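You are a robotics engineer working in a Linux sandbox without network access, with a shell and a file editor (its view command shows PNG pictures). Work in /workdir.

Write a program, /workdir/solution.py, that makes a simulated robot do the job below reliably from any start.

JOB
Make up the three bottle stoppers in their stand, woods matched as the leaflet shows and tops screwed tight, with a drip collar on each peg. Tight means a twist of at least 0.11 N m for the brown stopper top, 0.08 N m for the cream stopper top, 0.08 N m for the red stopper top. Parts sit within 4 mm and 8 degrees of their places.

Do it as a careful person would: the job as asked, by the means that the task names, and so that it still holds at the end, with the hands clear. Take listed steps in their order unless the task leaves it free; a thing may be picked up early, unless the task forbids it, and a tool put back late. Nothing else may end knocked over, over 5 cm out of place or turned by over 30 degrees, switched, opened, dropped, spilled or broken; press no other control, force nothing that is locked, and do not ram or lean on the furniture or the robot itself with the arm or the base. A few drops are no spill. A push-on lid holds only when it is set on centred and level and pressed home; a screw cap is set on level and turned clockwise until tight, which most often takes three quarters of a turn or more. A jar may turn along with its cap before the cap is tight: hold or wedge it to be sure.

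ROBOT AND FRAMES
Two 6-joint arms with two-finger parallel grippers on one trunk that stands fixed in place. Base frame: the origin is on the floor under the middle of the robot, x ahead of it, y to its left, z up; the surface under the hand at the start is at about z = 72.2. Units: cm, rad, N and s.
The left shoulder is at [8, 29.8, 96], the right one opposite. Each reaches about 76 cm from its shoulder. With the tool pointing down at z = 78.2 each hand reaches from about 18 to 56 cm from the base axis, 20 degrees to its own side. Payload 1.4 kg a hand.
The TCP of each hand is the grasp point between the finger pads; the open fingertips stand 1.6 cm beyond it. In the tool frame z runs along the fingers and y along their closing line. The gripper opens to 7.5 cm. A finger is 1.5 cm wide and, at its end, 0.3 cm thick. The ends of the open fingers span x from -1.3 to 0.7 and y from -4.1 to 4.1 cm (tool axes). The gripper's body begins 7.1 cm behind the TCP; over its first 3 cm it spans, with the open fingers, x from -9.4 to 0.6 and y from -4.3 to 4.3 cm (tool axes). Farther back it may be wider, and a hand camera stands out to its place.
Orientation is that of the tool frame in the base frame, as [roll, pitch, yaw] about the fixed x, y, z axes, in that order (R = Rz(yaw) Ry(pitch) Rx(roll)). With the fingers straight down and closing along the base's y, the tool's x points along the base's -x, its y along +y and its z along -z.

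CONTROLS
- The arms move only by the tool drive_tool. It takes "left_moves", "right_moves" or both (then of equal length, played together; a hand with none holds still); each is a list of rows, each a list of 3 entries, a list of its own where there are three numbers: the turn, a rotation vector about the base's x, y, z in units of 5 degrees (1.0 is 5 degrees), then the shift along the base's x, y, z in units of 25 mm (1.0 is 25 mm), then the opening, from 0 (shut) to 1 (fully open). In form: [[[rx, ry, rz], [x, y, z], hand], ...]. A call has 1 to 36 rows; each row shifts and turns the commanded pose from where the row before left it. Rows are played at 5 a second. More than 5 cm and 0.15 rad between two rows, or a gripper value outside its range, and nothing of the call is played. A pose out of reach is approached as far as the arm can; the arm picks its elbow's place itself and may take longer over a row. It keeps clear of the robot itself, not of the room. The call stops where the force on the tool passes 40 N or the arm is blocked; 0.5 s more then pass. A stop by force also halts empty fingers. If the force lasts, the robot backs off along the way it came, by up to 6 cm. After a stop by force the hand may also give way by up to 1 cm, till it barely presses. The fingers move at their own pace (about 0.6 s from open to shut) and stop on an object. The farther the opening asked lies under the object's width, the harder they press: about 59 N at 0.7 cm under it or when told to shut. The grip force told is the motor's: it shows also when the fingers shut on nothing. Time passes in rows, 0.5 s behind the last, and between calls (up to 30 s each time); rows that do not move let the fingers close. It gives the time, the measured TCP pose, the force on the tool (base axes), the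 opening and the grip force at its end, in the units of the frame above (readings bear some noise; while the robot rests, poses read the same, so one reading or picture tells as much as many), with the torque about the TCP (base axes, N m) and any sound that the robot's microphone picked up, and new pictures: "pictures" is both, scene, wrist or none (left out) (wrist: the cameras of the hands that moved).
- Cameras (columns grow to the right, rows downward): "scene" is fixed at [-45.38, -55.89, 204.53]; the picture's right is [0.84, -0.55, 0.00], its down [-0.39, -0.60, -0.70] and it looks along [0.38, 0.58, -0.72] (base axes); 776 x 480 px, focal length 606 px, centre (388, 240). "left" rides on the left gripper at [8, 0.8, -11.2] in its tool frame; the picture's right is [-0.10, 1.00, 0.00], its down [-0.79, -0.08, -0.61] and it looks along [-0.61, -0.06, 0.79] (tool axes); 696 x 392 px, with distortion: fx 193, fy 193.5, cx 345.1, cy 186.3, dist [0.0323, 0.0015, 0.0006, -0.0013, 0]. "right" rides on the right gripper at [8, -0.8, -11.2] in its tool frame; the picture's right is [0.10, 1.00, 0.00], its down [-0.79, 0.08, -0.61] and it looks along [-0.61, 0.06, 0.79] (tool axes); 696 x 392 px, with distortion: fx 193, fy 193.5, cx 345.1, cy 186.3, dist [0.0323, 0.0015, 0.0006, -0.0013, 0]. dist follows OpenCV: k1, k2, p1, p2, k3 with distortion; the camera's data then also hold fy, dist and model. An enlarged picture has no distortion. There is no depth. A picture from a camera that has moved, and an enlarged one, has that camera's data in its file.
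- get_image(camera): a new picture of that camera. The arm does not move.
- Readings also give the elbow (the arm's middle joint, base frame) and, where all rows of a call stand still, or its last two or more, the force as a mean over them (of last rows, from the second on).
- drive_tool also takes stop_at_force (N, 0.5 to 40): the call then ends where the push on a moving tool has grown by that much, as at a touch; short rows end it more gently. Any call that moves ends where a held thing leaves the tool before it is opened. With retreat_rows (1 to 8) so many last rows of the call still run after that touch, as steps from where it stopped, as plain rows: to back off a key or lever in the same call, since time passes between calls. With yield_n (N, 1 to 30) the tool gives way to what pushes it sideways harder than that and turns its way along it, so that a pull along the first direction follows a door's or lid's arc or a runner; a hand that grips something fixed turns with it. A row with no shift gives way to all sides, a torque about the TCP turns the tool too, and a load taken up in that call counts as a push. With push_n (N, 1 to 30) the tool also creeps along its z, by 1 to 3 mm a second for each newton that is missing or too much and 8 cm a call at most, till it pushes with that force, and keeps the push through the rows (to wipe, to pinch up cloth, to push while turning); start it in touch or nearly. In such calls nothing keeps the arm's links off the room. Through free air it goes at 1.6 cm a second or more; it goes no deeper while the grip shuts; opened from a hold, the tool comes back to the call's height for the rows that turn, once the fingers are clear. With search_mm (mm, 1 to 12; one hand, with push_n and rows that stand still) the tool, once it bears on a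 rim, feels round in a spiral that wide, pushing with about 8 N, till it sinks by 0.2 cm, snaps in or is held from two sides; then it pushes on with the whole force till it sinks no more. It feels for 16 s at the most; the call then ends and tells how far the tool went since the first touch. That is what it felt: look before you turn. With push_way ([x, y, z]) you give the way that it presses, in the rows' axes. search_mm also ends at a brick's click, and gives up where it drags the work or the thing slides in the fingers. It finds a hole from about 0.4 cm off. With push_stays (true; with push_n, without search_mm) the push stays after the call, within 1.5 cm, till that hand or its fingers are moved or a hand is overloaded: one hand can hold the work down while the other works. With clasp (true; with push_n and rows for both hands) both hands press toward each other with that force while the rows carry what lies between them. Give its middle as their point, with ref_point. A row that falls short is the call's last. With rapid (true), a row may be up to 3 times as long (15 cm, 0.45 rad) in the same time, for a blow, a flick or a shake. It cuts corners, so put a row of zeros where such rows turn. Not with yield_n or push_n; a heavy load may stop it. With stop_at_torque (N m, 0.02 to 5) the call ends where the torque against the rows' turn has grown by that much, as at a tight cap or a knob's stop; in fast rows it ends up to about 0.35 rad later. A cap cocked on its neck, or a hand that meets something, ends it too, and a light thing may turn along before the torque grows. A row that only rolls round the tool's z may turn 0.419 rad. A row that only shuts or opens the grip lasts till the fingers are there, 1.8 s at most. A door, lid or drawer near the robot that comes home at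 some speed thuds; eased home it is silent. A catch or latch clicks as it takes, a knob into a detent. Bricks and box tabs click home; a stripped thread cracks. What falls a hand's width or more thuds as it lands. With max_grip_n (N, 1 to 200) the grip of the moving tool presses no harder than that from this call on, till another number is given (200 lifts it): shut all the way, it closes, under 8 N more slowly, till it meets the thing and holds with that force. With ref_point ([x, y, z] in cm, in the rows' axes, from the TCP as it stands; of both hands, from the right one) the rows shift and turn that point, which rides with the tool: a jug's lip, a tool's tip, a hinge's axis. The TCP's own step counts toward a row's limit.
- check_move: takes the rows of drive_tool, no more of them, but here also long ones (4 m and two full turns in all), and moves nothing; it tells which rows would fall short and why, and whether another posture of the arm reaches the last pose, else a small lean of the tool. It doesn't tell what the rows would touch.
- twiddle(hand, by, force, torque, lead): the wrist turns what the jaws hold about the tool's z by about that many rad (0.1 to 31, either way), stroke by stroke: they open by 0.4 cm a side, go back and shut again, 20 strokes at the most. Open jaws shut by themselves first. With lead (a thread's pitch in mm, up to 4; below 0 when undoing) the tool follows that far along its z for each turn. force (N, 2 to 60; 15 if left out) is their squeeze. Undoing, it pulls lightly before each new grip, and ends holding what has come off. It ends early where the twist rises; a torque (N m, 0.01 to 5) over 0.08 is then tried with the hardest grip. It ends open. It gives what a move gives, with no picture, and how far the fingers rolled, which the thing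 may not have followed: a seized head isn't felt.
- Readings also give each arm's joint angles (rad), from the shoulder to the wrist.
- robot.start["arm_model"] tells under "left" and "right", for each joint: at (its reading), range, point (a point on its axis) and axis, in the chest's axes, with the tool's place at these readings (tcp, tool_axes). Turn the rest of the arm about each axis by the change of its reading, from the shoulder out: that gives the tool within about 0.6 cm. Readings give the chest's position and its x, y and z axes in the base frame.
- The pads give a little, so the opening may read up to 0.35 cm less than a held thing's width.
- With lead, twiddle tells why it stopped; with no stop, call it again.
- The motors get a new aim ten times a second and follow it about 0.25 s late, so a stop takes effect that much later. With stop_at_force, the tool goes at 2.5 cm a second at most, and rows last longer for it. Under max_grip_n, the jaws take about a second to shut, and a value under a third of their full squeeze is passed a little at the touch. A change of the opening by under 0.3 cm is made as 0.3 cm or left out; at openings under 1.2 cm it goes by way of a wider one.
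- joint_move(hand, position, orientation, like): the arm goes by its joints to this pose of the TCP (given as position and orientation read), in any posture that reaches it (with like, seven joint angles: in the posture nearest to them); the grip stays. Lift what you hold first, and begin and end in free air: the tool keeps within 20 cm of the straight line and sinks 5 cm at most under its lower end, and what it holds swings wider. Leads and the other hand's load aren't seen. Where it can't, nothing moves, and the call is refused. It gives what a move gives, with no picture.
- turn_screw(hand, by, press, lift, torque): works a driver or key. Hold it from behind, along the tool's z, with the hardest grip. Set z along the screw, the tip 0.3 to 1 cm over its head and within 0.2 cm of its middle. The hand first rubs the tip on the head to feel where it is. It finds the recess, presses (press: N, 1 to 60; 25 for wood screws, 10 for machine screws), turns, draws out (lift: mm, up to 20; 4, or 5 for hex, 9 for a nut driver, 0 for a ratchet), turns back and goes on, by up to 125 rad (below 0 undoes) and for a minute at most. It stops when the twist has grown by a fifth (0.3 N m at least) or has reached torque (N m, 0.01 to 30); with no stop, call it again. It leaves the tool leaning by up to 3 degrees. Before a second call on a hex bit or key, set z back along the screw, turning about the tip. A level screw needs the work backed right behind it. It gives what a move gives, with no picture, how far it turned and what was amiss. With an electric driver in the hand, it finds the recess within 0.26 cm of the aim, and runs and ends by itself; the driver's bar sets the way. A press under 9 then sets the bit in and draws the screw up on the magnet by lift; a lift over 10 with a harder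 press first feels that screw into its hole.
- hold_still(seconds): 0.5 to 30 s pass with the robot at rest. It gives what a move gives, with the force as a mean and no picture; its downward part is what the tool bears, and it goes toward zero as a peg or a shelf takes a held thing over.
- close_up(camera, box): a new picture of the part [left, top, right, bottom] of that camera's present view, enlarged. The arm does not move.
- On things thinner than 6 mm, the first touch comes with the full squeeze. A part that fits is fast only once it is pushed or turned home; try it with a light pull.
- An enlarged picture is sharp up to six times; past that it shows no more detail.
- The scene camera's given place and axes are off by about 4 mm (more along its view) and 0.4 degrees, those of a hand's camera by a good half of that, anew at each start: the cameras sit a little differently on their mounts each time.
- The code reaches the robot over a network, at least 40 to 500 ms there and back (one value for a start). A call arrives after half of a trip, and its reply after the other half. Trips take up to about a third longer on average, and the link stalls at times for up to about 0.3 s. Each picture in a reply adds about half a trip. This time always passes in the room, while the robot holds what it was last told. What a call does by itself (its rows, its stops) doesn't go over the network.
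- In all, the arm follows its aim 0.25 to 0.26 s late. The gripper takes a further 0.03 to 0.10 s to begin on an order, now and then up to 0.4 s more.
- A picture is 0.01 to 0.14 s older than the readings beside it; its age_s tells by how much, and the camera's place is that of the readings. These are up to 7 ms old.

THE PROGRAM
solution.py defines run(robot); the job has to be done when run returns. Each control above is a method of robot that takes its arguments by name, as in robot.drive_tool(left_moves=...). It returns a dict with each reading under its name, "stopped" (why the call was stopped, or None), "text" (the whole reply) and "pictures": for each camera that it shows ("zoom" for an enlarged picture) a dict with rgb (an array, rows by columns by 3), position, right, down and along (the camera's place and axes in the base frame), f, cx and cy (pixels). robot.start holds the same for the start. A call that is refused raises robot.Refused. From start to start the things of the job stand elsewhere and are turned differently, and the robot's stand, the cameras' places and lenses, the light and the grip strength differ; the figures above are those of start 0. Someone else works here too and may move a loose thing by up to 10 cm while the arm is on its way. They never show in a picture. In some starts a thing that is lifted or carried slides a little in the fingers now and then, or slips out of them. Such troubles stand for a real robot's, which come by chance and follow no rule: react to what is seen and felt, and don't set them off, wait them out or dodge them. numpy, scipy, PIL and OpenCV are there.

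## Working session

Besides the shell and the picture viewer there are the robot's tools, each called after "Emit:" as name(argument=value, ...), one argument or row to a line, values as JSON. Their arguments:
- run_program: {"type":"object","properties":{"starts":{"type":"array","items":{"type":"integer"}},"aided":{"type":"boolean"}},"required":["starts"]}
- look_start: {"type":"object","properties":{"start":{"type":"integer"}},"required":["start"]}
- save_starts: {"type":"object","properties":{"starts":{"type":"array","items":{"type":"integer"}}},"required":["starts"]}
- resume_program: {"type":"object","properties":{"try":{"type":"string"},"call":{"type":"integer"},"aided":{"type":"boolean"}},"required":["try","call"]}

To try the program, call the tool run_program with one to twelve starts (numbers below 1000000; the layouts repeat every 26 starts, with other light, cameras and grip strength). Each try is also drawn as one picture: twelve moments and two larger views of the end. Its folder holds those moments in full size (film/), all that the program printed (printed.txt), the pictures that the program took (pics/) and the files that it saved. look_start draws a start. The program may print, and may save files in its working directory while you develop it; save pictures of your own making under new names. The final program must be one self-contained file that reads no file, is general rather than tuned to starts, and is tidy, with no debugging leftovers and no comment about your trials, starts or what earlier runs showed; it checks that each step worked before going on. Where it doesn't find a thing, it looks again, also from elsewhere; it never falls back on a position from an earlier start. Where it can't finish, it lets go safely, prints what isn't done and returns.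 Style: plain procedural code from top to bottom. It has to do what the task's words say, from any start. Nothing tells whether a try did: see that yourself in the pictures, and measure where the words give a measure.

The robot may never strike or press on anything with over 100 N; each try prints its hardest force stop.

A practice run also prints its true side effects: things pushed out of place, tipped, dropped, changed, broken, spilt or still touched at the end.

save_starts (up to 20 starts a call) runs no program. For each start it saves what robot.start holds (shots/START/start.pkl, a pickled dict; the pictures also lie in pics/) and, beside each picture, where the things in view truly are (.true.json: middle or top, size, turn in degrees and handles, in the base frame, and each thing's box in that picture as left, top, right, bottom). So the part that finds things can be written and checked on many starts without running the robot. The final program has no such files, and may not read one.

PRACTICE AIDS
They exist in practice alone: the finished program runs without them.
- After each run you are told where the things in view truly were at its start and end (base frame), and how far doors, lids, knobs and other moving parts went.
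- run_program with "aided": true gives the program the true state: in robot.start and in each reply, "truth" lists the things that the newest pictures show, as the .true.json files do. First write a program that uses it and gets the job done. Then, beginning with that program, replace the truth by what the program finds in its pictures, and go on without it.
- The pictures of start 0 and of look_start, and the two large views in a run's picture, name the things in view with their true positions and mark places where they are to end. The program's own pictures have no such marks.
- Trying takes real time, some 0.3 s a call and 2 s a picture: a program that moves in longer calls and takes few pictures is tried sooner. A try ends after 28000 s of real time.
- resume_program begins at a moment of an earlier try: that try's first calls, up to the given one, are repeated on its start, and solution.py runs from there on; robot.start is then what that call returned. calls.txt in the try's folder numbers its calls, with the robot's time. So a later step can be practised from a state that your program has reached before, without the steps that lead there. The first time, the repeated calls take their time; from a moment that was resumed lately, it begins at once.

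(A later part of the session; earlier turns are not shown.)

```bash
cd /workdir && cat src/h_screwing.py src/i_job.py dev.py
```

```text
# ---------------------------------------------------------------- screwing a top on

# How far up the cone the turning hand has its TCP, how far it rolls either way (rad), and the thread's pitch.
CHUCK = 3.15
SWEEP = 1.5
PITCH = 0.15
FLANGE = 2.48
CLEAR_OF_CONE = 4.5
# The twist (N m) that the arms have to feel; it leaves a margin over what the job asks for.
TIGHT = 0.18


def start_thread(hand, entry):
    """Turns the held top clockwise on its stud as far as the hand can go, pressing lightly."""
    arm = arms[hand]
    foot = foot_of_held(hand)
    tool = shifted(tool_pose(hand), (entry - foot) * (1, 1, 0))
    centre = np.r_[entry[:2], foot[2]]
    poses = compose((centre, about_z(-np.radians(np.arange(0, 121, 5)))), shifted(tool, -centre))
    free = np.isfinite(pose_costs(hand, poses, arm['width'], [])[0]) | (np.arange(len(poses[0])) < 8)
    count = np.r_[free, False].argmin()
    drive(hand, [pressing(hand, pose, centre, -3 * UP) for pose in zip(poses[0][:count], poses[1][:count])], 0.7)
    dev_log('stroke', 5 * (count - 1), foot_of_held(hand) - entry)  #dev
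    drive(hand, [reach(hand, (poses[0][count - 1], poses[1][count - 1]))[1]], rests=0)


def cone_came_along(hand, place):
    """Looks whether the cone and ring hang on the lifted top; if so, they are one loose stopper from then on."""
    arm = arms[hand]
    top, below = arm['held'], stack_at(place)
    shape = f"loose {top['wood']} stopper"
    hold = compose(arm['hold'], (-TOP_HEIGHTS[shape][1] * UP, np.eye(3)))
    view = look(hand)
    zoom = enlarge(view, 'cone', shifted(seat_pose('cone', place), 3 * UP))
    shares = []
    for pose in (compose(view['tool'], hold), seat_pose('cone', place)):
        things = [('cone', pose), ('ring', compose(pose, ((SEATED['ring'] - SEATED['cone']) * UP, np.eye(3)))),
                  (top['shape'], compose(view['tool'], arm['hold']))]
        shares.append([fit_part(*thing, [unmasked(zoom)], doubt_along(np.eye(3), (0.1,) * 3, (0.03,) * 3), (0.25, 0.2, 0.15, 0.1),
                                [other for other in things if other is not thing])[1] for thing in things[:2]])
    dev_log('LIFTED?', np.array(shares).ravel(), dev_miss(dict(shape='cone'), compose(view['tool'], hold)))  #dev
    dev_shot('lifted', zoom, [('cone', compose(view['tool'], hold))])  #dev
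    if sum(shares[0]) < sum(shares[1]):
        return False
    stopper = dict(shape=shape, wood=top['wood'], pose=None, place=None, sure=True)
    world['parts'] = [part for part in world['parts'] if not any(part is used for used in below + [top])] + [stopper]
    arm.update(held=stopper, hold=hold)
    return True


def screw_on(hand, place, tool):
    """Starts the held top on its stud till the cone hangs on it."""
    for _ in range(4):
        start_thread(hand, insert(hand, place, tool))
        drive(hand, [reach(hand, shifted(tool_pose(hand), HOVER * UP))[1]], 0.25, rests=0)
        if cone_came_along(hand, place):
            return
    raise Trouble(f"the {title(arms[hand]['held'])} does not take on its thread")


def choose_meeting(holder):
    """Poses in mid air for both hands, such that the one at the cone can roll far either way."""
    turner = OTHER[holder]
    places = np.array(list(itertools.product(range(32, 45, 4), range(-10, 11, 4), (100, 105, 110), range(-100, -39, 10),
                                             range(60, 101, 10))), float)
    readings = places[:, :3] * (1, SIDE[turner], 1), tool_axes(places[:, 3] * SIDE[turner], places[:, 4])
    grasps = compose(correction(turner, arms[turner]['q']), readings)
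    rolled = [rough_joints(turner, (grasps[0], grasps[1] @ about_z(angle))) for angle in np.linspace(-SWEEP, SWEEP, 9)]
    room = np.min([joint_room(q) for q in rolled], 0)
    cones = grasps[0][:, None] - CHUCK * grasps[1][:, None, :, 2], grasps[1][:, None]
    holds = holding_poses(arms[holder]['hold'], cones)
    merit = np.minimum(room[:, None], 1.5 * joint_room(rough_joints(holder, holds)))
    merit += 0.1 * np.min([np.minimum(q - JOINT_LOW, JOINT_HIGH - q)[:, :5].min(1) for q in rolled], 0)[:, None]
    i, j = np.unravel_index(np.nan_to_num(merit, nan=-1).argmax(), merit.shape)
    dev_log('meeting', places[i], room[i], merit[i, j])  #dev
    return (holds[0][i, j], holds[1][i, j]), (grasps[0][i], grasps[1][i])


def chuck_pose(pose, axes, back=0.0):
    """The tool pose, near to these axes, that takes a stopper by its cone from the tip."""
    axis = pose[1][:, 2]
    return pose[0] + (CHUCK - back) * axis, swing(axes[:, 2], axis) @ axes


def reach_for_cone(turner, stopper, axes):
    """Slips the open fingers over the cone that the other hand holds out, looking twice; tells the grasp."""
    views = []
    for back in (2.0, 0.0):
        views.append(enlarge(look(turner), stopper['shape'], stopper['pose']))
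        strays = np.array(list(itertools.product((0, -0.6, 0.6), (0, -0.6, 0.6), [0])))[:1 if len(views) > 1 else None]
        pose, share, count = max((fit_part(stopper['shape'], shifted(stopper['pose'], axes @ stray), views,
                                           doubt_along(np.eye(3), (0.2,) * 3, (0.02,) * 3)) for stray in strays), key=lambda fit: fit[1])
        dev_log('  seen', share, count, difference(stopper['pose'], pose), dev_miss(stopper, pose))  #dev
        dev_shot('meet', views[-1], [(stopper['shape'], pose)])  #dev
        if share > 0.3:
            stopper['pose'] = pose
        move(turner, chuck_pose(stopper['pose'], axes, back))
    return chuck_pose(stopper['pose'], axes)


def roll_hand(hand, grasp, start, end, pace=1.0, **options):
    """Rolls the hand about the axis of a grasp."""
    angles = np.linspace(start, end, int(abs(end - start) / 0.1) + 2)[1:]
    return drive(hand, [reach(hand, (grasp[0], grasp[1] @ about_z(angle)))[1] for angle in angles], pace, **options)


def screw_in(turner, grasp):
    """Turns the cone stroke by stroke till the fingers have twice slipped on it under a firm twist."""
    holder, arm = OTHER[turner], arms[turner]
    angle, firm, unloaded = 0.0, 0, None
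    for stroke in range(14):
        start = 0.0 if firm else -SWEEP
        roll_hand(turner, grasp, angle, start, 2.0, rests=0, rapid=True)
        reply, angle = grip(turner, 0, GRIP if stroke < 10 else FULL_GRIP), start
        if abs(arm['width'] - FLANGE) > 0.35:
            raise Trouble('the fingers did not close on the cone')
        if unloaded is None:
            unloaded = np.array(reply[holder + '_ft_torque'])
            dev_shot('chucked', enlarge(look(holder), 'cone', arms[holder]['held']['pose']), [])  #dev
        for end in [0.7] if firm else np.linspace(start, SWEEP, 4)[1:]:
            reply, angle = roll_hand(turner, grasp, angle, end, rests=0), end
            twist = (reply[holder + '_ft_torque'] - unloaded - reply[turner + '_ft_torque']) @ arm['reading'][1][:, 2] / 2
            dev_log('  twist', stroke, twist, np.array([reply[holder + '_ft_torque'] - unloaded, reply[turner + '_ft_torque']]) @ arm['reading'][1][:, 2], 'w', arm['width'], arms[holder]['width'], (tool_pose(turner)[0] - grasp[0]) @ tool_pose(turner)[1]) if end > 0.6 or twist > 0.1 else None  #dev
            if twist > TIGHT:
                break
        grip(turner, CLEAR_OF_CONE)
        firm = firm + 1 if twist > TIGHT else 0
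        if firm == 2:
            return
        if stroke < 6:
            grasp = shifted(grasp, PITCH * SWEEP / math.pi * grasp[1][:, 2])
    raise Trouble('the top does not get tight')


def meet_and_screw(turner, stopper, axes):
    """Takes hold of the cone, screws it in and draws back; tells whether the stopper got tight."""
    arms[turner]['opening'] = CLEAR_OF_CONE
    travel(turner, chuck_pose(stopper['pose'], axes, 8))
    try:
        screw_in(turner, reach_for_cone(turner, stopper, axes))
        return True
    except Trouble as trouble:
        print(f'Taking hold of the cone again: {trouble}.')
        dev_log('MEET TROUBLE', trouble, arms[turner]['width'])  #dev
        dev_shot('mishap', photograph(OTHER[turner]), [])  #dev
        return False
    finally:
        grip(turner, CLEAR_OF_CONE)
        move(turner, compose(tool_pose(turner), (-9 * UP, np.eye(3))), 0.8)


def tighten(holder):
    """Holds a loose stopper out by its top while the other hand screws the cone in."""
    turner, arm = OTHER[holder], arms[holder]
    stopper, loose = arm['held'], arm['held']['shape']
    holding, grasp = choose_meeting(holder)
    grip(holder, 0)
    travel(holder, holding)
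    dev_log('MEET', holder, dev_turn(holding), joint_room(arm['q']))  #dev
    for _ in range(3):
        if arm['width'] < EMPTY:
            raise Trouble(f'the {title(stopper)} has left the hand')
        check_hold(holder, look(holder), 0.2)
        stopper['pose'] = compose(tool_pose(holder), arm['hold'])
        if meet_and_screw(turner, stopper, grasp[1]):
            break
    else:
        raise Trouble(f'the {title(stopper)} could not be tightened')
    stopper['shape'] = loose.replace('loose', 'tight')
    arm['hold'] = compose(arm['hold'], ((TOP_HEIGHTS[loose][1] - TOP_HEIGHTS[stopper['shape']][1]) * UP, np.eye(3)))
    park(turner)
    stopper['pose'] = None
    zoom = check_hold(holder, look(holder), 0.15)
    dev_log('TIGHT?', [fit_part(shape, compose(compose(zoom['tool'], arm['hold']), (-d * UP, np.eye(3))), [unmasked(zoom)], doubt_along(np.eye(3), (0.1,) * 3, (0.02,) * 3))[1] for shape, d in ((loose, 0.4), (stopper['shape'], 0))])  #dev
# ---------------------------------------------------------------- the job

ATTEMPTS = 4


def open_steps():
    """What is left to do: the stage on the leaflet, the place, and the parts that would serve."""
    steps = []
    for place, (ring, top) in WOODS.items():
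        stoppers = [part for part in world['parts'] if kind(part['shape']) == 'stopper' and part['wood'] == top]
        stage = 2 if stoppers else len(stack_at(place))
        wanted = [('cone', 'steel'), ('ring', ring), (top + ' top', top)][stage]
        parts = [part for part in world['parts'] if (part['shape'], part['wood']) == wanted and part['place'] is None]
        if not stoppers or stoppers[0]['place'] != place or stoppers[0]['shape'].startswith('loose'):
            steps.append((stage, place, stoppers or parts))
    collars = [part for part in world['parts'] if part['shape'] == 'collar']
    return steps + [(3, place, [part for part in collars if part['place'] is None])
                    for place in PEGS if all(part['place'] != place for part in collars)]


def choose_step(tries):
    """The stage, place and part of the easiest step of the earliest stage that can be worked on."""
    steps = [(stage, place, part) for stage, place, parts in open_steps() for part in parts
             if tries.count((stage, place)) < ATTEMPTS]
    steps = [step for step in steps if step[0] == min(stage for stage, _, _ in steps)]

    def effort(step):
        stage, place, part = step
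        if part['pose'] is None:
            return math.inf
        way = plan(part, seat_pose(part['shape'], place))
        far_side_first = 0.1 * HOLES[place] * SIDE[way['hand']]
        dev_log('   option', title(part), place, way['hand'], way['cost'])  #dev
        return min(max(way['cost'], 4.0), 50.0) + far_side_first + 0.05 * min(way['cost'], 4.0) + 3 * tries.count((stage, place))

    return min(steps, key=effort) if len(steps) > 1 else (steps or [None])[0]


def do_step(place, part):
    on_its_stud = np.linalg.norm(part['pose'][0] - seat_pose(part['shape'], place)[0]) < 1
    hand, tool = fetch(part, place)
    arm = arms[hand]
    if kind(part['shape']) == 'top' and not (on_its_stud and cone_came_along(hand, place)):
        screw_on(hand, place, tool)
    if arm['held']['shape'].startswith('loose'):
        tighten(hand)
        cost, tool = best_seating(hand, arm['held'], arm['hold'], seat_pose('stopper', place))
        if cost == math.inf:
            raise Trouble(f"the {title(arm['held'])} can't be brought to its hole as it is held")
    set_in_place(hand, place, tool)


def own_seat(part, point, within):
    """The place under a point where the part belongs and could sit, if there is one."""
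    for _, place, parts in open_steps():
        if any(part is other for other in parts) and np.linalg.norm((seat_pose(part['shape'], place)[0] - point)[:2]) < within:
            return place
    return None


def lay_aside(hand):
    """Puts a held stopper back in its hole, or else the held part on a free spot, as flat as the hand can."""
    arm = arms[hand]
    part, shape = arm['held'], arm['held']['shape']
    check_hold(hand, look(hand), 0.4)
    place = own_seat(part, np.zeros(3), math.inf)
    if kind(shape) == 'stopper' and part['sure']:
        part['sure'] = False
        cost, tool = best_seating(hand, part, arm['hold'], seat_pose(shape, place))
        if cost < math.inf:
            return set_in_place(hand, place, tool)
    for tilt in RESTS[shape] + (60, 45, 20, 0):
        stations = [{'pose': pose, 'to come': 0.0} for spot in clear_spots(part)[:8] for pose in poses_on_spot(shape, spot, tilt)[::2]]
        cost, pose, tool = best_station(hand, part, arm['hold'], stations)
        if cost < math.inf:
            return put_down(hand, pose, tool)
    raise Trouble(f'there is no place to put the {title(part)} down')


def note_drop(hand):
    """Takes a part that has left the hand to be on the seat or the surface below."""
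    arm = arms[hand]
    part, pose = arm['held'], compose(tool_pose(hand), arm['hold'])
    print(f'The {title(part)} slipped out of the fingers.')
    place = own_seat(part, pose[0], 1.5)
    below = np.r_[waist(part['shape'], pose)[:2], surface_height(waist(part['shape'], pose))]
    part.update(pose=poses_on_spot(part['shape'], below, RESTS[part['shape']][0])[0] if place is None
                else seat_pose(part['shape'], place), sure=False)
    arm['held'] = None


def free_hands():
    """Notes what the hands have dropped, lifts them clear and lays aside what they still hold."""
    for hand, arm in arms.items():
        if arm['held'] is not None and arm['width'] < EMPTY:
            note_drop(hand)
        if arm['sightings'] and tool_pose(hand)[0][2] < 14:
            arm['aim'] = arm['reading']
            lifts = [shifted(tool_pose(hand), height * UP) for height in (HOVER, 3.0, 0.0)]
            move(hand, max(lifts, key=lambda lift: joint_room(reach(hand, lift)[0]) > 0))
    for hand, arm in arms.items():
        if arm['held'] is not None:
            park(OTHER[hand])
            arm['held']['pose'] = None
            lay_aside(hand)


def find_again():
    """Looks from several sides at the parts in doubt, round about for those that are gone, then all over the board."""
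    for hand in SIDE:
        parts = [part for part in world['parts'] if not part['sure'] and part['pose'] is not None and nearer_hand(part['pose'][0]) == hand]
        spots = [middle(part['shape'], part['pose']) for part in parts]
        views = inspect(hand, spots)
        for part, spot in zip(parts, spots):
            part.update(place=None, sure=True)
            place = own_seat(part, spot, 1.5)
            if place is None:
                part['pose'] = None
            else:
                fit_at_seat(part, place, best_views(views, spot, 3))
        if views and lost_parts():
            recognise(views, spots)
            take_stock(hand, views)
    if lost_parts():
        survey()


def work():
    """Does step after step; after any trouble it frees the hands and takes stock anew. At the end it checks the stand."""
    tries, troubles, in_order, checked = [], 0, False, False
    while troubles < 25:
        try:
            if not in_order:
                free_hands()
                find_again()
                in_order = True
                dev_state('found')  #dev
            step = choose_step(tries)
            if step is None and checked:
                return
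            if step is None:
                for part in world['parts']:
                    part['sure'] = part['place'] is None or kind(part['shape']) not in ('stopper', 'collar')
                in_order, checked = False, True
                continue
            stage, place, part = step
            tries.append((stage, place))
            checked = False
            dev_log('STEP', stage, place, title(part))  #dev
            if part['pose'] is None:
                raise Trouble(f'the {title(part)} has not been found')
            do_step(place, part)
            dev_state(title(part))  #dev
        except Trouble as trouble:
            troubles, in_order = troubles + 1, False
            print(f'Trying again: {trouble}.')
            dev_log('TROUBLE', trouble)  #dev
            dev_state('trouble')  #dev


def run(robot):
    begin(robot)
    work()
    try:
        free_hands()
        for hand in SIDE:
            park(hand)
    except Trouble as trouble:
        print(f'The hands could not be cleared: {trouble}.')
    for stage, place, _ in open_steps():
        print(f"Not done: the {place} {('cone', 'ring', 'top', 'collar')[stage]}.")
    if not open_steps():
        print('All three stoppers are made up, and both collars are on their pegs.')
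import pickle as _pickle, time as _time, os as _os
np.set_printoptions(precision=2, suppress=True, linewidth=220)
_dev = dict(n=0, time=0, truth=None, t0=_time.time(), quiet=False, offline=False)
def dev_log(*a):
    s = ' '.join(str(np.round(x, 2)) if isinstance(x, (float, np.floating)) else str(x) for x in a)
    if _dev['offline']:
        if not _dev['quiet']: print(s)
        return
    with open('log.txt', 'a') as f: f.write(f"[{_dev['n']} {_dev['time']:.0f}s] {s}\n")
def dev_call(control, arguments, reply):
    _dev['n'] += 1
    _dev['time'] = reply.get('time', _dev['time'])
    if reply.get('truth'): _dev['truth'] = reply['truth']
    extra = [l for l in reply['text'].split('\n') if not l.startswith(('time', 'left', 'right', 'chest', 'pictures', 'truth', 'stops so far')) and 'times; it has' not in l and not l.startswith('taken') and l.strip()]
    if reply['stopped'] or extra: dev_log('  call', control, {k: v for k, v in arguments.items() if 'moves' not in k and k != 'pictures'}, 'STOPPED' if reply['stopped'] else '', '|'.join(extra)[:300])
def dev_slim(view):
    return {k: (cv2.imencode('.png', v)[1] if k in ('rgb', 'blocked') else v) for k, v in view.items() if k not in ('smooth', 'gradients')}
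def dev_fat(view):
    v = dict(view); v['rgb'] = cv2.imdecode(v['rgb'], -1); v['blocked'] = cv2.imdecode(v['blocked'], -1)
    v['smooth'] = cv2.GaussianBlur(v['rgb'].astype(np.float32), (0, 0), 0.8); v['gradients'] = {}; return v
def dev_save(name, obj):
    _pickle.dump(obj, open(name + '.pkl', 'wb'))

class _Offline:
    class Refused(Exception): pass
    def __init__(self, start): self.start = start
def dev_offline(start=0):
    _dev['offline'] = True
    begin(_Offline(_pickle.load(open(f'/workdir/shots/{start}/start.pkl', 'rb'))))
def dev_truth(hand=None, show=True):
    """truth in the board frame"""
    out = []
    for t in _dev['truth'] or []:
        if 'board' in t['name']: _dev['board'] = np.array(t['centre'][:2] + [73.4])
    for t in _dev['truth'] or []:
        out.append(dict(t, c=np.array(t['centre']) - _dev['board']))
    return out
def dev_near(point, radius=6):
    return '; '.join(f"{t['name'].split()[0]} {t['name'].split()[-1]} {t['c']} y{t['yaw']:.0f} t{t['tilt']}" for t in dev_truth() if np.linalg.norm((t['c'] - point)[:2]) < radius and 'board' not in t['name'] or 'stand' in t['name'])
def dev_state(name):
    A = {h: dict(a, **({'sample view': dev_slim(a['sample view'])} if 'sample view' in a else {})) for h, a in arms.items()}
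    dev_save('s%04d_%s' % (_dev['n'], name.replace(' ', '_')), dict(arms=A, world={k: v for k, v in world.items() if k not in ('robot', 'vote')}, n=_dev['n'], board=_dev.get('board')))
def dev_resume(robot, path):
    d = _pickle.load(open(path, 'rb'))
    begin(robot); arms.update(d['arms']); world.update(d.get('world', {})); _dev['n'] = d.get('n', 0); _dev['board'] = d.get('board')
    for a in arms.values():
        if 'sample view' in a: a['sample view'] = dev_fat(a['sample view'])
    old = {h: arms[h]['reading'] for h in arms}
    take_readings(robot.start)
    for h in arms:
        off = difference(old[h], arms[h]['reading'])
        if np.abs(off).max() > 0.3: arms[h]['aim'] = arms[h]['reading']; dev_log('resume differs', h, off)
    return d

def dev_survey(path):
    """load a survey offline"""
    d = _pickle.load(open(path, 'rb')); dev_offline(0); arms.update(d['arms'])
    views = [dev_fat(v) for v in d['views'] + d.get('more', [])]; _dev['spots'] = d.get('spots')
    for v in views:
        half = v['width']/2
        for side in (-1, 1):
            c = [(x, side*(half+out), z) for x, z, th in ((0.9, 1.8, 0.5), (-0.7, 1.8, 0.5), (0.9, -4.5, 2.6), (0.9, -6.0, 2.6), (-9.4, -4.2, 1.0)) for out in (-0.05, th)]
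            e = compose(inverse(v['reading']), v['given'])
            cv2.fillConvexPoly(v['blocked'], cv2.convexHull(np.round(project(v, np.array(c), e)).astype(np.int32)), 255)
    _dev['truth'] = d['truth']
    return views
def dev_draw(items, views, name='m', size=200, cols=8):
    """items: (shape, pose, label); one row of crops for each"""
    rows = []
    for shape, pose, label in items:
        c = middle(shape, pose); crops = []
        good = [v for v in views if in_picture(v, c[None])[0]]
        good.sort(key=lambda v: np.linalg.norm(v['eye'][0]-c)/v['focal'][0])
        for v in good[:cols]:
            px = project(v, c); rad = (length(shape)/2+1.6)*np.abs(project(v, c+0.1*np.eye(3))-px).max()/0.1
            k = size/2/rad; M = np.array([[k, 0, size/2-k*px[0]], [0, k, size/2-k*px[1]]])
            im = cv2.warpAffine(v['rgb'], M, (size, size), flags=cv2.INTER_CUBIC)
            P, T, s = outline(shape, pose, v['eye'][0]); s &= in_sight(v, P)
            for p in project(v, P[s]): cv2.circle(im, tuple(np.round((M@np.r_[p, 1])*16).astype(int)), 10 if size < 300 else 16, (0, 255, 0), -1, cv2.LINE_AA, 4)
            crops.append(im)
        crops += [np.zeros((size, size, 3), np.uint8)]*(cols-len(crops))
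        row = np.hstack(crops); cv2.putText(row, label, (2, 12), 0, 0.42, (0, 255, 255)); rows.append(row)
    cv2.imwrite(f'/workdir/v/{name}.png', np.vstack(rows)[..., ::-1])

def dev_turn(T):
    z=T[1][:,2]; y=T[1][:,1]; h=math.degrees(math.atan2(-y[0],y[1])); cant=math.degrees(math.asin(y[2]))
    return f"h{h:.0f} l{math.degrees(math.atan2(z@direction(h,90),-z[2])):.0f}"+(f" c{cant:.0f}" if abs(cant)>2 else '')
def dev_miss(part, pose):
    """estimate minus truth"""
    if not _dev['truth']: return ''
    shape = part['shape']
    if kind(shape) == 'stopper': shape = 'cone'
    try: T = [t for t in dev_truth() if t['name'].split()[-1] == kind(shape)]
    except Exception: return 'no board'
    if not T: return 'no truth'
    c = middle(shape, pose); t = min(T, key=lambda t: np.linalg.norm(t['c'] - c))
    return f"err {c - t['c']} tilt {angle_between(pose[1][:, 2], UP):.1f}/{t['tilt']}"
def dev_peek(hand):
    return ''
def dev_shot(name, view, items, stand=None):
    if _dev['offline']: return
    im = view['rgb'].copy(); pts = []
    for shape, pose in items:
        P, T, s = outline(shape, pose, view['eye'][0]); pts.append(P[s])
    if stand is not None: pts.append(stand_outline(stand, view)[0])
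    for P in pts:
        for p in project(view, P): cv2.circle(im, tuple(np.round(p*16).astype(int).tolist()), 18, (0, 255, 0), -1, cv2.LINE_AA, 4)
    cv2.putText(im, f"{_dev['n']} {name}", (4, 22), 0, 0.8, (255, 255, 0), 2)
    cv2.imwrite(f"z{_dev['n']:04d}_{name}.jpg", im[..., ::-1])
def dev_hook(*a): pass
```

```bash
cd /workdir && cat brief.py seg.sh mont.py && python brief.py 028 | cut -c1-200 | head -150
```

```text
import sys, glob, re
# brief.py RUN : one compact line per step
for d in sorted(glob.glob(f'runs/{sys.argv[1]}*')):
    try: L = open(d + '/log.txt').read().splitlines()
    except Exception: print(d, 'no log'); continue
    out = []; pecks = 0; strokes = None
    def flush():
        global pecks
        if pecks: out.append(f'p{pecks}')
        pecks = 0
    for l in L:
        m = re.match(r'\[(\d+) (\d+)s\] +(.*)', l)
        if not m: continue
        n, t, s = m.groups(); s = re.sub(r'np.float64', '', s); w = s.split()
        if w[0] == 'peck': pecks += 1; continue
        if w[0] in ('STEP', 'TROUBLE', 'LIFTED?', 'SEATED?', 'MEET'): flush()
        if w[0] == 'STEP': out.append(f'| {n}:' + w[2][0] + '.' + ''.join(x[:3] for x in w[3:]))
        elif w[0] == 'PLAN':
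            i = [k for k, x in enumerate(w) if x in ('left', 'right')][0]
            out.append(w[i][0].upper() + (f'({w[i+1]})' if float(w[i+1]) > 2 else ''))
        elif w[0] == 'PUT': out.append('put')
        elif w[0] == 'TROUBLE' or s.startswith('MEET TROUBLE'):
            s = s.replace('TROUBLE ', '').replace('the ', '').replace('was stopped: stopped ', '')[:75]
            if out and out[-1].endswith(s + ']'): continue
            out.append(f'[!!{n} {s}]')
        elif w[0] == 'LIFTED?':
            v = [float(x) for x in re.findall(r'[\d.]+', s.split(']')[0])]
            if v[0] + v[1] - v[2] - v[3] < 0.5: out.append(f'lift{v}')
        elif w[0] == 'twist': strokes = (w[1], w[2])
        elif w[0] == 'TIGHT?': out.append(f's{strokes[0]}:{strokes[1]}')
        elif w[0] == 'call' and 'STOPPED' not in s and 'stops so far' not in s: out.append(f'<{n} {s[5:130]}>')
        elif w[0] == 'route': out.append(f'<{n} route {w[2]}>')
    print('==', d, L[-1].split(']')[0][1:], ' '.join(out))
# seg.sh RUN FROM TO [grep pattern] [width]
awk -v a=$2 -v b=$3 '{n=substr($1,2)+0; if (n>=a && n<=b) print}' runs/$1/log.txt | grep -v "stops so far: [0-9]*$" | grep "${4:-.}" | sed 's/np.float64//g; s/\[ /[/g; s/  */ /g; s/ \]/]/g; s/^\[\([0-9]*\) [0-9]*s\]/\1/; s/0\././g' | cut -c1-${5:-170}
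import sys,cv2,glob,numpy as np
# mont.py dir cols scale names...
d=sys.argv[1]; cols=int(sys.argv[2]); sc=float(sys.argv[3])
ims=[]
for n in sys.argv[4:]:
    for f in sorted(glob.glob(f'{d}/{n}*.[pj][np]g')):
        im=cv2.resize(cv2.imread(f),(int(696*sc),int(392*sc)),interpolation=cv2.INTER_AREA); cv2.putText(im,f.split('/')[-1][:-4],(3,12),0,0.45,(255,0,255)); ims.append(im)
while len(ims)%cols: ims.append(ims[0]*0)
cv2.imwrite('/workdir/v/m.png',np.vstack([np.hstack(ims[i:i+cols]) for i in range(0,len(ims),cols)]))
== runs/028_start1 774 1084s | 89:r.stecon L p1 | 119:m.stecon L p1 | 147:l.stecon L p1 | 173:r.brorin L p4 | 230:m.redrin L p1 | 256:l.crerin L p1 | 282:l.brotop R(3.36) put L p3 s7:0.26 p1 | 428:m.c
== runs/028_start16 668 1062s | 85:r.stecon L p1 | 112:m.stecon L p1 | 137:l.stecon L p1 | 163:r.brorin L p1 | 189:m.redrin L p2 | 226:l.crerin L p1 | 252:l.brotop R(2.01) [!!260 right arm in row 1 (r
== runs/028_start2 696 636s | 83:r.stecon L p1 | 110:m.stecon L p1 | 140:l.stecon L p1 | 167:r.brorin L(2.79) p1 | 195:m.redrin L p1 | 223:l.crerin L [!!226 cream ring is not where it was] | 251:l.cre
== runs/028_start5 995 1127s | 105:r.stecon L p1 | 134:m.stecon L p1 | 160:l.stecon L p1 | 186:r.brorin L p1 | 212:m.redrin L p10 [!!328 red ring does not go on] put [!!339 red ring is not where it wa
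```

```bash
cd /workdir && python brief.py 028; sh seg.sh 028_start2 280 420 'STEP\|PLAN\|peck\|   at\|  at\|stand\|entry\|TROUBLE\|hold\|stroke\|LIFT\|seating\|steer' 150 | head -130
```

```text
== runs/028_start1 774 1084s | 89:r.stecon L p1 | 119:m.stecon L p1 | 147:l.stecon L p1 | 173:r.brorin L p4 | 230:m.redrin L p1 | 256:l.crerin L p1 | 282:l.brotop R(3.36) put L p3 s7:0.26 p1 | 428:m.cretop L(3.64) L(4.13) put R p1 s7:0.19 p1 | 557:r.redtop R p1 s6:0.37 p1 | 658:l.redcol R(3.62) put L p1 [!!703 red collar does not sit at its place] | 713:r.redcol R p1 [!!740 red collar does not sit at its place]
== runs/028_start16 668 1062s | 85:r.stecon L p1 | 112:m.stecon L p1 | 137:l.stecon L p1 | 163:r.brorin L p1 | 189:m.redrin L p2 | 226:l.crerin L p1 | 252:l.brotop R(2.01) [!!260 right arm in row 1 (right hand): held thing left tool; commanded pose is no] | 261:m.cretop R [!!262 right arm in row 5 (right hand): arm was blocked (arm near robot's body); c] | 262:r.redtop R <262 route 12.79> p1 lift[0.11, 0.18, 0.01, 0.1] <291 route 12.27> [!!329 MEET fingers did not close on cone 2.95] s2:0.3 p1 | 379:l.brotop R [!!382 brown top is not where it was] | 392:m.cretop R [!!400 fingers did not close on cream top] | 410:l.brotop R(3.27) put L p1 s7:0.39 p1 | 535:m.cretop R [!!544 fingers did not close on cream top] | 554:m.cretop R [!!562 fingers did not close on cream top] | 572:l.redcol R(3.01) put L <591 route 10.72> p1 | 617:r.redcol R <618 route 10.2> p1
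== runs/028_start2 696 636s | 83:r.stecon L p1 | 110:m.stecon L p1 | 140:l.stecon L p1 | 167:r.brorin L(2.79) p1 | 195:m.redrin L p1 | 223:l.crerin L [!!226 cream ring is not where it was] | 251:l.crerin L p2 | 287:l.brotop R p7 s7:0.27 p10 [!!544 tight brown stopper does not go on] p10 [!!650 tight brown stopper does not go on] [!!652 there is no place to put tight brown stopper down]
== runs/028_start5 995 1127s | 105:r.stecon L p1 | 134:m.stecon L p1 | 160:l.stecon L p1 | 186:r.brorin L p1 | 212:m.redrin L p10 [!!328 red ring does not go on] put [!!339 red ring is not where it was] | 349:l.crerin L p1 | 375:m.redrin L p10 [!!491 red ring does not go on] put | 502:m.redrin L p1 [!!530 red ring does not sit at its place] | 540:l.brotop R p3 s7:0.24 p1 | 669:m.cretop R(3.64) put R p1 s7:0.21 p1 | 793:r.redtop R p1 s6:0.4 p1 | 895:l.redcol R(3.01) put L p1 | 940:r.redcol R p1
280 steer .5 [-.17 .02 -1.05] -> [.07 .09 -.07]
281 peck 1 from [-.19 -.06 .47]
282 at [.01 .02 -.81]
287 STEP 2 left brown top
287 PLAN brown top right .49 h156 l-35 opening 5.08 stations 0
293 steer .9 [-.57 -1.04 -1.75] -> [-.16 -.1 -.05]
294 steer .1 [-.16 -.1 -.85] -> [-.01 .02 .07]
298 hold brown top .64 56 slid [.01 .01 -.02] [.01 1.7 -.26] err [-.1 .17 -.21] tilt 74.3/76 ray [.13 -.13 -.98]
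298 seating .34 h71 l39 c-7 detour 2.43
301 hold brown top .64 56 slid [-.2 -.01 -.04] [.11 -.5 -.02] err [-.2 -.14 .09] tilt 3.3/6 ray [.26 .83 -.49]
301 stand .91 49 [.08 -.18 -.03 -.02 -.01 -.12]
302 entry .8 19 [-.13 .03 .01] nominal [-.04 -.14 -.02]
305 hold brown top .59 56 slid [.13 .01 .01] [-.14 .57 .03] err [-.11 -.13 .08] tilt 1.3/4 ray [.28 .84 -.46]
305 stand .96 49 [.02 -.01 . .01 . -.11]
306 entry .54 17 [.03 -.05 -.05] nominal [.06 -.06 -.05]
307 steer .9 [-.4 -.56 .38] -> [-.05 -.24 -.09]
308 steer .5 [-.05 -.24 -.49] -> [-.07 .05 -.09]
308 peck 0 from [-.1 -.08 .59]
309 at [.56 -.06 .]
310 at [.53 .01 .06]
311 at [.52 -.09 .01]
312 at [.23 -.01 .02]
315 steer .9 [.06 .02 -1.05] -> [-.1 -.14 -.26]
316 steer .5 [-.1 -.14 -.66] -> [.05 .01 -.]
316 peck 1 from [-.16 .02 .5]
317 at [.64 -.06 -.05]
318 at [.63 -.04 -.01]
319 at [.66 -.06 -.01]
320 at [.56 -.02 .02]
324 hold brown top .63 56 slid [-.04 .01 -.] [-.12 .31 .05] err [-.14 -.14 -.03] tilt .9/3 ray [.28 .85 -.45]
324 stand .93 53 [.02 .19 -.03 .04 .03 .09]
325 entry .18 18 [-.07 . -.04] nominal [-.05 .19 -.06]
326 steer .9 [-.14 .26 -.59] -> [-.18 .04 -.2]
327 steer .5 [-.18 .04 -.6] -> [-.02 .01 .07]
327 peck 2 from [.01 -.02 .43]
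328 at [.62 .04 .04]
329 at [.53 -.06 .06]
330 at [.49 .01 .03]
331 at [.24 .02 .05]
334 steer .9 [.02 -.17 -.59] -> [-.01 -.04 -.21]
335 steer .5 [-.01 -.04 -.61] -> [-.07 -.02 .04]
335 peck 3 from [-.18 -.03 .46]
336 at [.45 -.08 -.02]
337 at [.44 -.06 .03]
338 at [.44 -.02 .04]
339 at [.35 .04 .07]
343 hold brown top .62 54 slid [.02 -. -.01] [-.15 .69 .02] err [-.23 .02 .03] tilt 1.7/3 ray [.28 .85 -.45]
343 stand .9 53 [-.1 .32 .03 .07 .03 .31]
344 entry .36 19 [.1 -.01 .04] nominal [-.02 .3 .07]
345 steer .9 [.24 .34 -.56] -> [-.01 .13 -.12]
346 steer .5 [-.01 .13 -.52] -> [-.02 -.05 -.12]
346 peck 4 from [.2 .03 .62]
347 at [1.03 -.03 .07]
348 at [.93 -.06 .04]
349 at [.47 -.13 -.05]
350 at [.43 .07 -.05]
353 steer .9 [-.16 -.06 -.79] -> [-.23 . -.24]
354 steer .5 [-.23 . -.64] -> [-.13 .06 .09]
355 peck 5 from [-.02 .09 .4]
356 at [.85 .15 .07]
357 at [.62 .15 .04]
358 at [.23 .13 -.11]
359 at [.2 .06 -.09]
363 hold brown top .62 54 slid [-.06 -.01 .02] [-.09 .1 .06] err [-.24 .02 .] tilt 1.7/3 ray [.28 .85 -.45]
363 stand .85 53 [-.08 .23 -.05 .02 .05 .27]
364 entry .78 18 [.06 -.06 -.04] nominal [-.04 .17 -.09]
365 steer .9 [.23 -.35 -.69] -> [.12 -.25 -.3]
366 steer .5 [.12 -.25 -.7] -> [-.08 .06 .02]
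368 peck 6 from [-.01 -.13 .52]
369 at [.04 -.19 -.53]
371 stroke 80 [.38 -.01 -.43]
375 LIFTED? [.43 .76 .17 .26] err [-.2 .01 .11] tilt 6.7/8
379 hold loose brown stopper .54 184 slid [.08 .02 .12] [-.57 2.98 .01] err [.07 -.24 -.17] tilt 101.6/100 ray [.31 .88 -.35]
```

```bash
cd /workdir && sh seg.sh 028_start2 420 545 'STEP\|PLAN\|peck\|  at\|stand\|entry\|TROUBLE\|hold\|stroke\|LIFT\|seating\|TIGHT\|sight' 150 | head -70; python mont.py runs/028_start2 3 0.6 z043 z044 z045 z046 z0650 z0651 z0652; ls runs/028_start2/z04* runs/028_start2/z06[45]*
```

```text
437 sight right True .31 181 .65 [-. .02 . .05 -.06 .07] .15
438 hold tight brown stopper .66 182 slid [-. .09 -.04] [-.3 -1.61 .57] err [.04 -.23 -.1] tilt 101.2/100 ray [.33 .88 -.34]
438 TIGHT? [(.552398932472265), (.6563789204611816)]
440 sight right True .29 146 .68 [.16 .1 .14 -.18 .01 .3] 4.53
441 hold tight brown stopper .66 180 slid [.03 .01 -.07] [-.01 2.03 -.37] err [-.08 -.15 .01] tilt 6.2/7 ray [.76 .22 -.61]
441 stand .41 49 [-.1 -.01 -.07 .01 .02 -.32]
442 entry .42 36 [.04 -.01 .01] nominal [-.02 -.02 -.06]
444 sight right True .29 143 .66 [.22 .07 .1 -.09 .04 .19] 4.31
445 hold tight brown stopper .64 180 slid [-. -.01 -.01] [.04 .23 -.08] err [-.1 -.01 .04] tilt 6.5/8 ray [.77 .22 -.6]
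445 stand .36 51 [.15 -.03 -.24 -.06 .09 .08]
446 entry .0 0 [. . .] nominal [.15 -.03 -.24]
450 peck 0 from [-.29 .11 .26]
451 at [.05 -.13 .21]
452 at [.04 -.13 .23]
453 at [.05 -.08 .23]
454 at [.07 -.04 .23]
460 peck 1 from [-.38 -.15 .5]
461 at [.62 -.3 .26]
462 at [.63 -.21 .35]
463 at [.6 -.16 .35]
464 at [.55 -.19 .33]
467 sight right False .28 147 .57 [.02 -. -.03 -.11 .32 .14] 1.62
468 hold tight brown stopper .69 178 slid [.09 .04 -.11] [-.92 1.97 .52] err [.01 -.06 .16] tilt 5.2/4 ray [.71 .18 -.69]
468 stand .18 65 [-.01 -.22 -.06 -.04 . .36]
469 entry .02 36 [-.02 -.02 -.04] nominal [-.07 -.23 -.1]
471 peck 2 from [.18 .02 .68]
472 at [1.1 -.16 .15]
473 at [1.09 -.1 .19]
474 at [1.1 .01 .21]
475 at [1.06 -.05 .2]
480 peck 3 from [-.24 .01 .61]
481 at [.75 -.11 .13]
482 at [.75 -.09 .16]
483 at [.76 -.01 .23]
484 at [.72 -.02 .16]
487 sight right False .28 136 .56 [.1 -.06 -.04 -.19 .18 -.16] 2.1
488 hold tight brown stopper .68 178 slid [.04 .04 -.03] [-.07 .16 .03] err [-.15 .13 .08] tilt 4.9/4 ray [.71 .17 -.68]
488 stand .13 58 [.03 -.11 -.04 .04 . -.47]
489 entry .03 40 [-. -.01 -.01] nominal [.07 -.12 -.05]
491 peck 4 from [.17 .04 .64]
492 at [1.46 -.02 .14]
493 at [1.46 -.02 .17]
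494 at [1.42 -. .16]
495 at [1.42 .09 .21]
499 peck 5 from [.07 .13 .87]
500 at [.96 .1 .16]
501 at [.95 .09 .16]
502 at [.95 .14 .18]
503 at [.93 .08 .15]
506 sight right True .28 138 .61 [.07 -.01 -.07 -.13 .21 -.06] 1.39
507 hold tight brown stopper .65 178 slid [. -.04 -.09] [-.07 .52 -.04] err [-.13 .08 .17] tilt 5.7/4 ray [.71 .18 -.69]
507 stand .13 52 [-.16 -.23 -.17 .14 .05 -1.76]
508 entry .0 8 [. . .] nominal [.02 -.24 -.16]
510 peck 6 from [.09 -.19 .49]
511 at [1.1 -.3 .28]
512 at [1.1 -.23 .31]
513 at [1.08 -.19 .33]
514 at [1.08 -.19 .3]
518 peck 7 from [-.03 .04 .52]
519 at [1. -. .27]
520 at [.98 -.06 .3]
521 at [.96 -.06 .3]
522 at [.97 -.06 .29]
525 sight right False .28 140 .59 [.1 -.07 -.03 -.13 .11 -.15] 1.65
526 hold tight brown stopper .64 178 slid [.04 .08 .07] [-.06 .43 -.03] err [-.17 .13 .04] tilt 6.0/4 ray [.7 .18 -.69]
526 stand .13 60 [-.06 -.14 -.04 .05 .01 -.38]
527 entry .0 39 [.01 .02 .03] nominal [-.01 -.12 -.]
529 peck 8 from [-.11 .14 .55]
530 at [.69 .17 .07]
531 at [.7 .17 .06]
runs/028_start2/z0438_hold.jpg
runs/028_start2/z0441_hold.jpg
runs/028_start2/z0442_entry.jpg
runs/028_start2/z0445_hold.jpg
runs/028_start2/z0446_entry.jpg
runs/028_start2/z0468_hold.jpg
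runs/028_start2/z0469_entry.jpg
runs/028_start2/z0488_hold.jpg
runs/028_start2/z0489_entry.jpg
runs/028_start2/z0652_hold.jpg
runs/028_start2/z0654_hold.jpg
runs/028_start2/z0656_hold.jpg
runs/028_start2/z0658_hold.jpg
```

View /workdir/v/m.png

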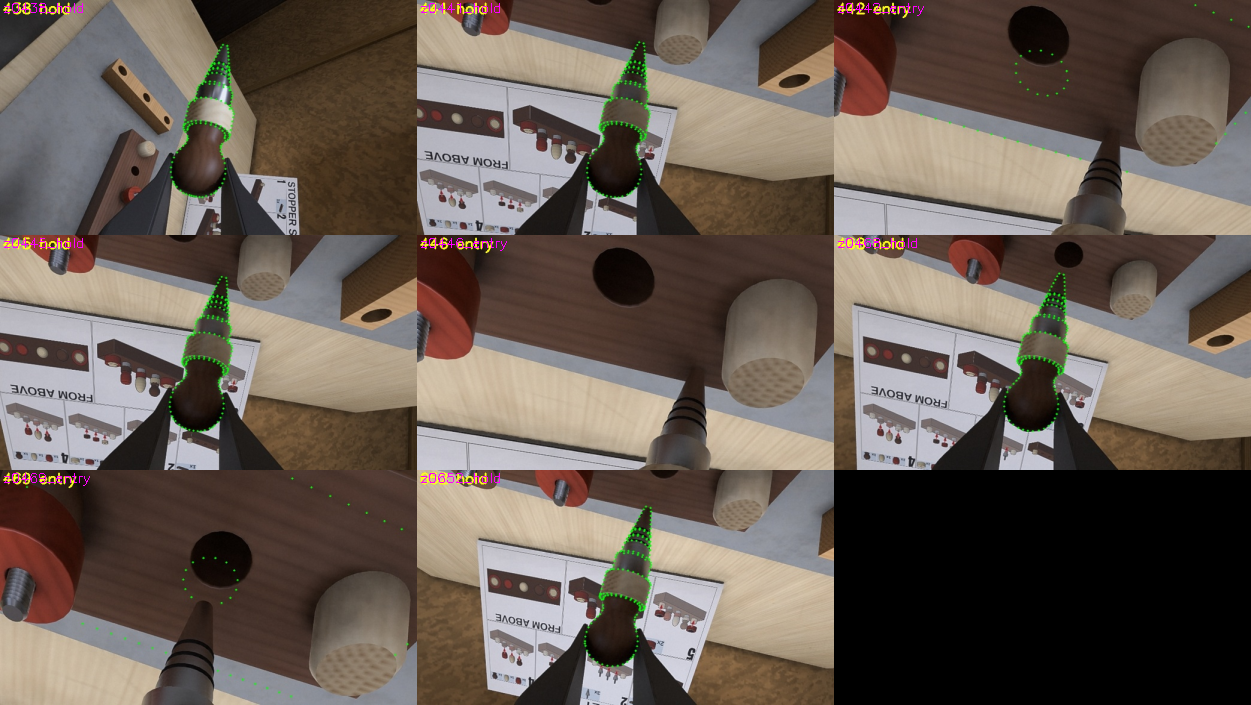

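```bash
cd /workdir && ls runs/028_start2 | grep -v '^z\|^s0' ; python mont.py runs/028_start2 3 0.6 z0363 z0364 z0375 z0379 z038; cat runs/028_start2/printed.txt | sort | uniq -c | head; sh seg.sh 028_start2 362 385 . 170
```

```text
calls.txt
film
film.png
log.txt
pics
printed.txt
solution.py
      1 Not done: the left collar.
      1 Not done: the left top.
      1 Not done: the middle top.
      1 Not done: the right collar.
      1 Not done: the right top.
      1 The hands could not be cleared: there is no place to put the tight brown stopper down.
      1 Trying again: the cream ring is not where it was.
      2 Trying again: the tight brown stopper does not go on.
     22 Trying again: there is no place to put the tight brown stopper down.
362 sight right True .28 198 .74 [.1 -.01 .09 -.08 -.02 -.09] 1.43
363 hold brown top .62 54 slid [-.06 -.01 .02] [-.09 .1 .06] err [-.24 .02 .] tilt 1.7/3 ray [.28 .85 -.45]
363 stand .85 53 [-.08 .23 -.05 .02 .05 .27]
364 entry .78 18 [.06 -.06 -.04] nominal [-.04 .17 -.09]
365 steer .9 [.23 -.35 -.69] -> [.12 -.25 -.3]
366 steer .5 [.12 -.25 -.7] -> [-.08 .06 .02]
368 peck 6 from [-.01 -.13 .52]
369 at [.04 -.19 -.53]
371 stroke 80 [.38 -.01 -.43]
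374 sight right False .32 171 .57 [.32 .07 -.08 -.32 .25 -.23] 7.48
375 LIFTED? [.43 .76 .17 .26] err [-.2 .01 .11] tilt 6.7/8
375 meeting [32. -6. 11. -7. 8.] .54 .62
377 MEET right h-69 l-65 c50 .43
378 sight right True .36 183 .65 [.02 .05 -.02 .1 -.17 -.01] .38
379 hold loose brown stopper .54 184 slid [.08 .02 .12] [-.57 2.98 .01] err [.07 -.24 -.17] tilt 101.6/100 ray [.31 .88 -.35]
381 sight left False .31 0 .0 [. . . . . .] .0
382 seen .55 214 [-.03 .68 -.03 -.03 -. -.03] err [-.08 .48 -.08] tilt 99.9/100
384 sight left False .3 0 .0 [. . . . . .] .0
385 seen .51 418 [.03 .08 -.03 -. -. -.] err [-.05 .56 -.11] tilt 99.8/100
```

View /workdir/v/m.png

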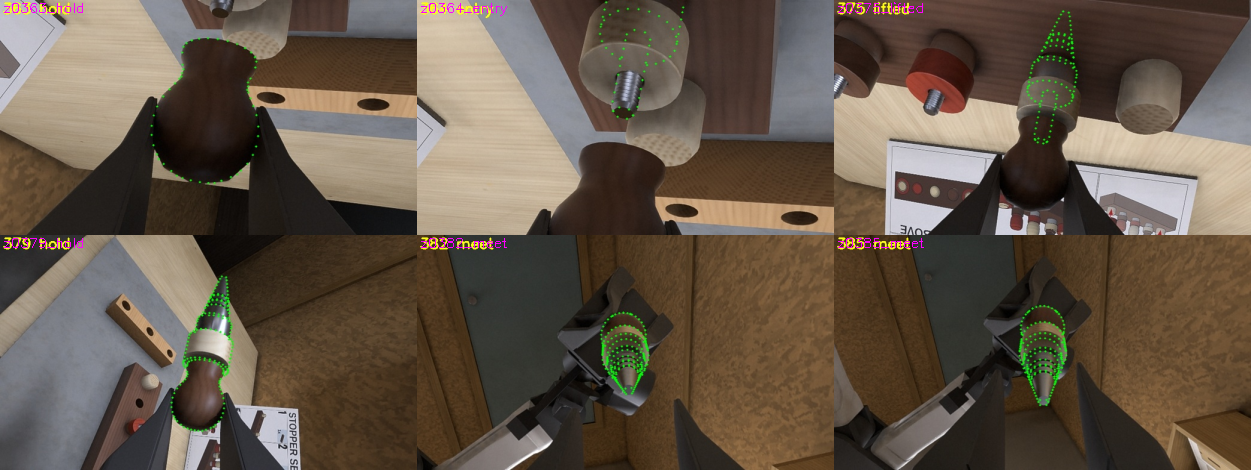

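```bash
cd /workdir && grep -h 'SEATED?' runs/028_start{1,5,16}/log.txt | grep 'collar\|ring' | sed 's/np.float64//g; s/  */ /g; s/0\././g' | cut -c1-170; echo; sh seg.sh 028_start16 252 264 . 260; sh seg.sh 028_start16 392 402 . 200; python mont.py runs/028_start1 3 0.6 z0703 z0740 z0700 z0737
```

```text
[230 283s] SEATED? brown ring right [(.65), (.3), (.26), (.08)] 62 [.1 .07 .05] .98 err [-.1 .1 . ] tilt .0/0
[256 313s] SEATED? red ring middle [(.64), (.65), (.16), (.19)] 62 [ .19 -. .09] 1.3 err [-.2 .2 . ] tilt .0/0
[282 340s] SEATED? cream ring left [(.69), (.69), (.18), (.11)] 62 [.04 .04 .12] 1.64 err [-.1 .1 . ] tilt .0/0
[703 999s] SEATED? red collar left [(.56), (.55), (.55), (.23)] 87 [ .19 .33 -.37] 16.93 err [-.1 .3 . ] tilt .0/0
[713 1009s] SEATED? red collar left [(.61), (.6), (.27), (.32)] 341 [ .14 -.26 -.07] 1.16 err [-.1 .3 . ] tilt .0/0
[740 1042s] SEATED? red collar right [(.61), (.62), (.61), (.6)] 86 [ .38 -.35 -.16] 13.69 err [-.1 .1 . ] tilt .0/0
[750 1052s] SEATED? red collar right [(.67), (.67), (.24), (.3)] 324 [ .09 .02 -.07] 1.18 err [-.1 .1 . ] tilt .0/0
[762 1067s] SEATED? red collar left [(.67), (.54), (.26), (.28)] 362 [ .07 -.16 -.06] .84 err [-.1 .3 . ] tilt .0/0
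[774 1084s] SEATED? red collar right [(.64), (.64), (.24), (.23)] 363 [ .08 -.02 .01] .83 err [-.1 .1 . ] tilt .0/0
[212 232s] SEATED? brown ring right [(.56), (.55), (.24), (.16)] 62 [ .02 -.14 .1 ] .93 err [. .1 . ] tilt .0/0
[375 378s] SEATED? cream ring left [(.86), (.5), (.29), (.13)] 62 [ .17 -.12 .17] .21 err [-.1 . . ] tilt .0/0
[530 508s] SEATED? red ring middle [(.75), (.73), (.73), (.68)] 56 [ .35 .41 -.25] 8.92 err [-.1 . . ] tilt .0/0
[540 516s] SEATED? red ring middle [(.79), (.5), (.27), (.11)] 190 [ .16 .07 -.08] 1.04 err [-.1 . . ] tilt .0/0
[940 1071s] SEATED? red collar left [(.67), (.68), (.4), (.22)] 123 [.06 .01 .02] .41 err [. .1 . ] tilt .0/0
[967 1099s] SEATED? red collar right [(.62), (.62), (.21), (.22)] 109 [.03 .12 .1 ] .55 err [ . -.1 . ] tilt .0/0
[982 1113s] SEATED? red collar left [(.64), (.52), (.23), (.29)] 330 [ .08 -.03 -.07] 1.29 err [. .1 . ] tilt .0/0
[995 1127s] SEATED? red collar right [(.63), (.43), (.22), (.2)] 337 [ .06 .06 -.07] .91 err [ . -.1 . ] tilt .0/0
[189 265s] SEATED? brown ring right [(.53), (.52), (.09), (.1)] 62 [-.01 -.14 .07] 1.16 err [ . -.1 . ] tilt .0/0
[226 310s] SEATED? red ring middle [(.67), (.66), (.19), (.07)] 62 [.01 . .12] .59 err [ . -.1 . ] tilt .0/0
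[252 348s] SEATED? cream ring left [(.82), (.82), (.82), (.11)] 62 [-.03 -.13 .22] .27 err [ .1 -. . ] tilt .0/0
[617 982s] SEATED? red collar left [(.62), (.62), (.21), (.25)] 123 [-.02 -. .06] .33 err [.1 .1 . ] tilt .0/0
[644 1022s] SEATED? red collar right [(.55), (.56), (.26), (.26)] 119 [.05 .03 .02] .18 err [ . -.1 . ] tilt .0/0
[656 1040s] SEATED? red collar left [(.7), (.69), (.23), (.26)] 357 [ .04 -.02 -.02] .8 err [.1 .1 . ] tilt .0/0
[667 1056s] SEATED? red collar right [(.62), (.62), (.22), (.25)] 354 [ .12 .07 -.05] 1.09 err [ . -.1 . ] tilt .0/0

252 SEATED? cream ring left [(.82), (.82), (.82), (.11)] 62 [-.03 -.13 .22] .27 err [.1 -. .] tilt .0/0
252 option brown top left right 2.01
252 option cream top middle right .64
252 option red top right right .09
252 STEP 2 left brown top
252 PLAN brown top right 2.01 h-151 l-35 c-10 opening 5.05 stations 0
255 sight right True .41 51 .8 [.08 .16 -. .02 .03 -.64] 4.02
256 confirm brown top [(.67), (.15)] 56 moved [.05 .14 -.23] err [.09 .17 -.24] tilt 71.9/72
258 steer .9 [-.01 -. -1.89] -> [-.01 -.01 .05]
259 steer .1 [-.01 -.01 -.75] -> [-.03 -.01 -.74]
260 call drive_tool {'max_grip_n': 40} STOPPED stopped in row 1 (right hand): the held thing left the tool; the commanded pose is now the measured one
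260 TROUBLE the right arm was stopped: stopped in row 1 (right hand): the held thing left the tool; the commanded pose is now the measured one
261 option brown top left right 1.64
261 option cream top middle right .64
261 option red top right right .09
261 STEP 2 middle cream top
261 PLAN cream top right .64 h173 l-35 opening 4.9 stations 0
262 call drive_tool {} STOPPED stops so far: 1|stopped in row 5 (right hand): the arm was blocked (arm near the robot's body); the commanded pose is now the measured one
262 TROUBLE the right arm was stopped: stopped in row 5 (right hand): the arm was blocked (arm near the robot's body); the commanded pose is now the measured one
262 option brown top left right 1.64
262 option cream top middle right .64
262 option red top right right .09
262 STEP 2 right red top
262 PLAN red top right .09 h154 l20 opening 4.89 stations 0
262 route right 12.79
392 found brown brown top [-9.66 -35.23 1.6] axis [-.97 -.17 .19] merit .19
392 option brown top left right 3.27
392 option cream top middle right 1.07
392 STEP 2 middle cream top
392 PLAN cream top right 1.07 h173 l-35 opening 4.9 stations 0
394 sight right True .32 169 .71 [-. -.1 .04 -.02 .08 .04] .55
395 confirm cream top [(.89), (.34)] 54 moved [-.05 .07 -.12] err [. .06 -.1] tilt 89.6/90
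397 steer .9 [-.04 -.17 -9.2] -> [-.05 -.16 -9.19]
398 steer .1 [-.05 -.16 -9.99] -> [-.04 -.16 -9.99]
399 gripped .0 of 3.4 waist [-5.82 .12 9.32]
400 TROUBLE the fingers did not close on the cream top
```

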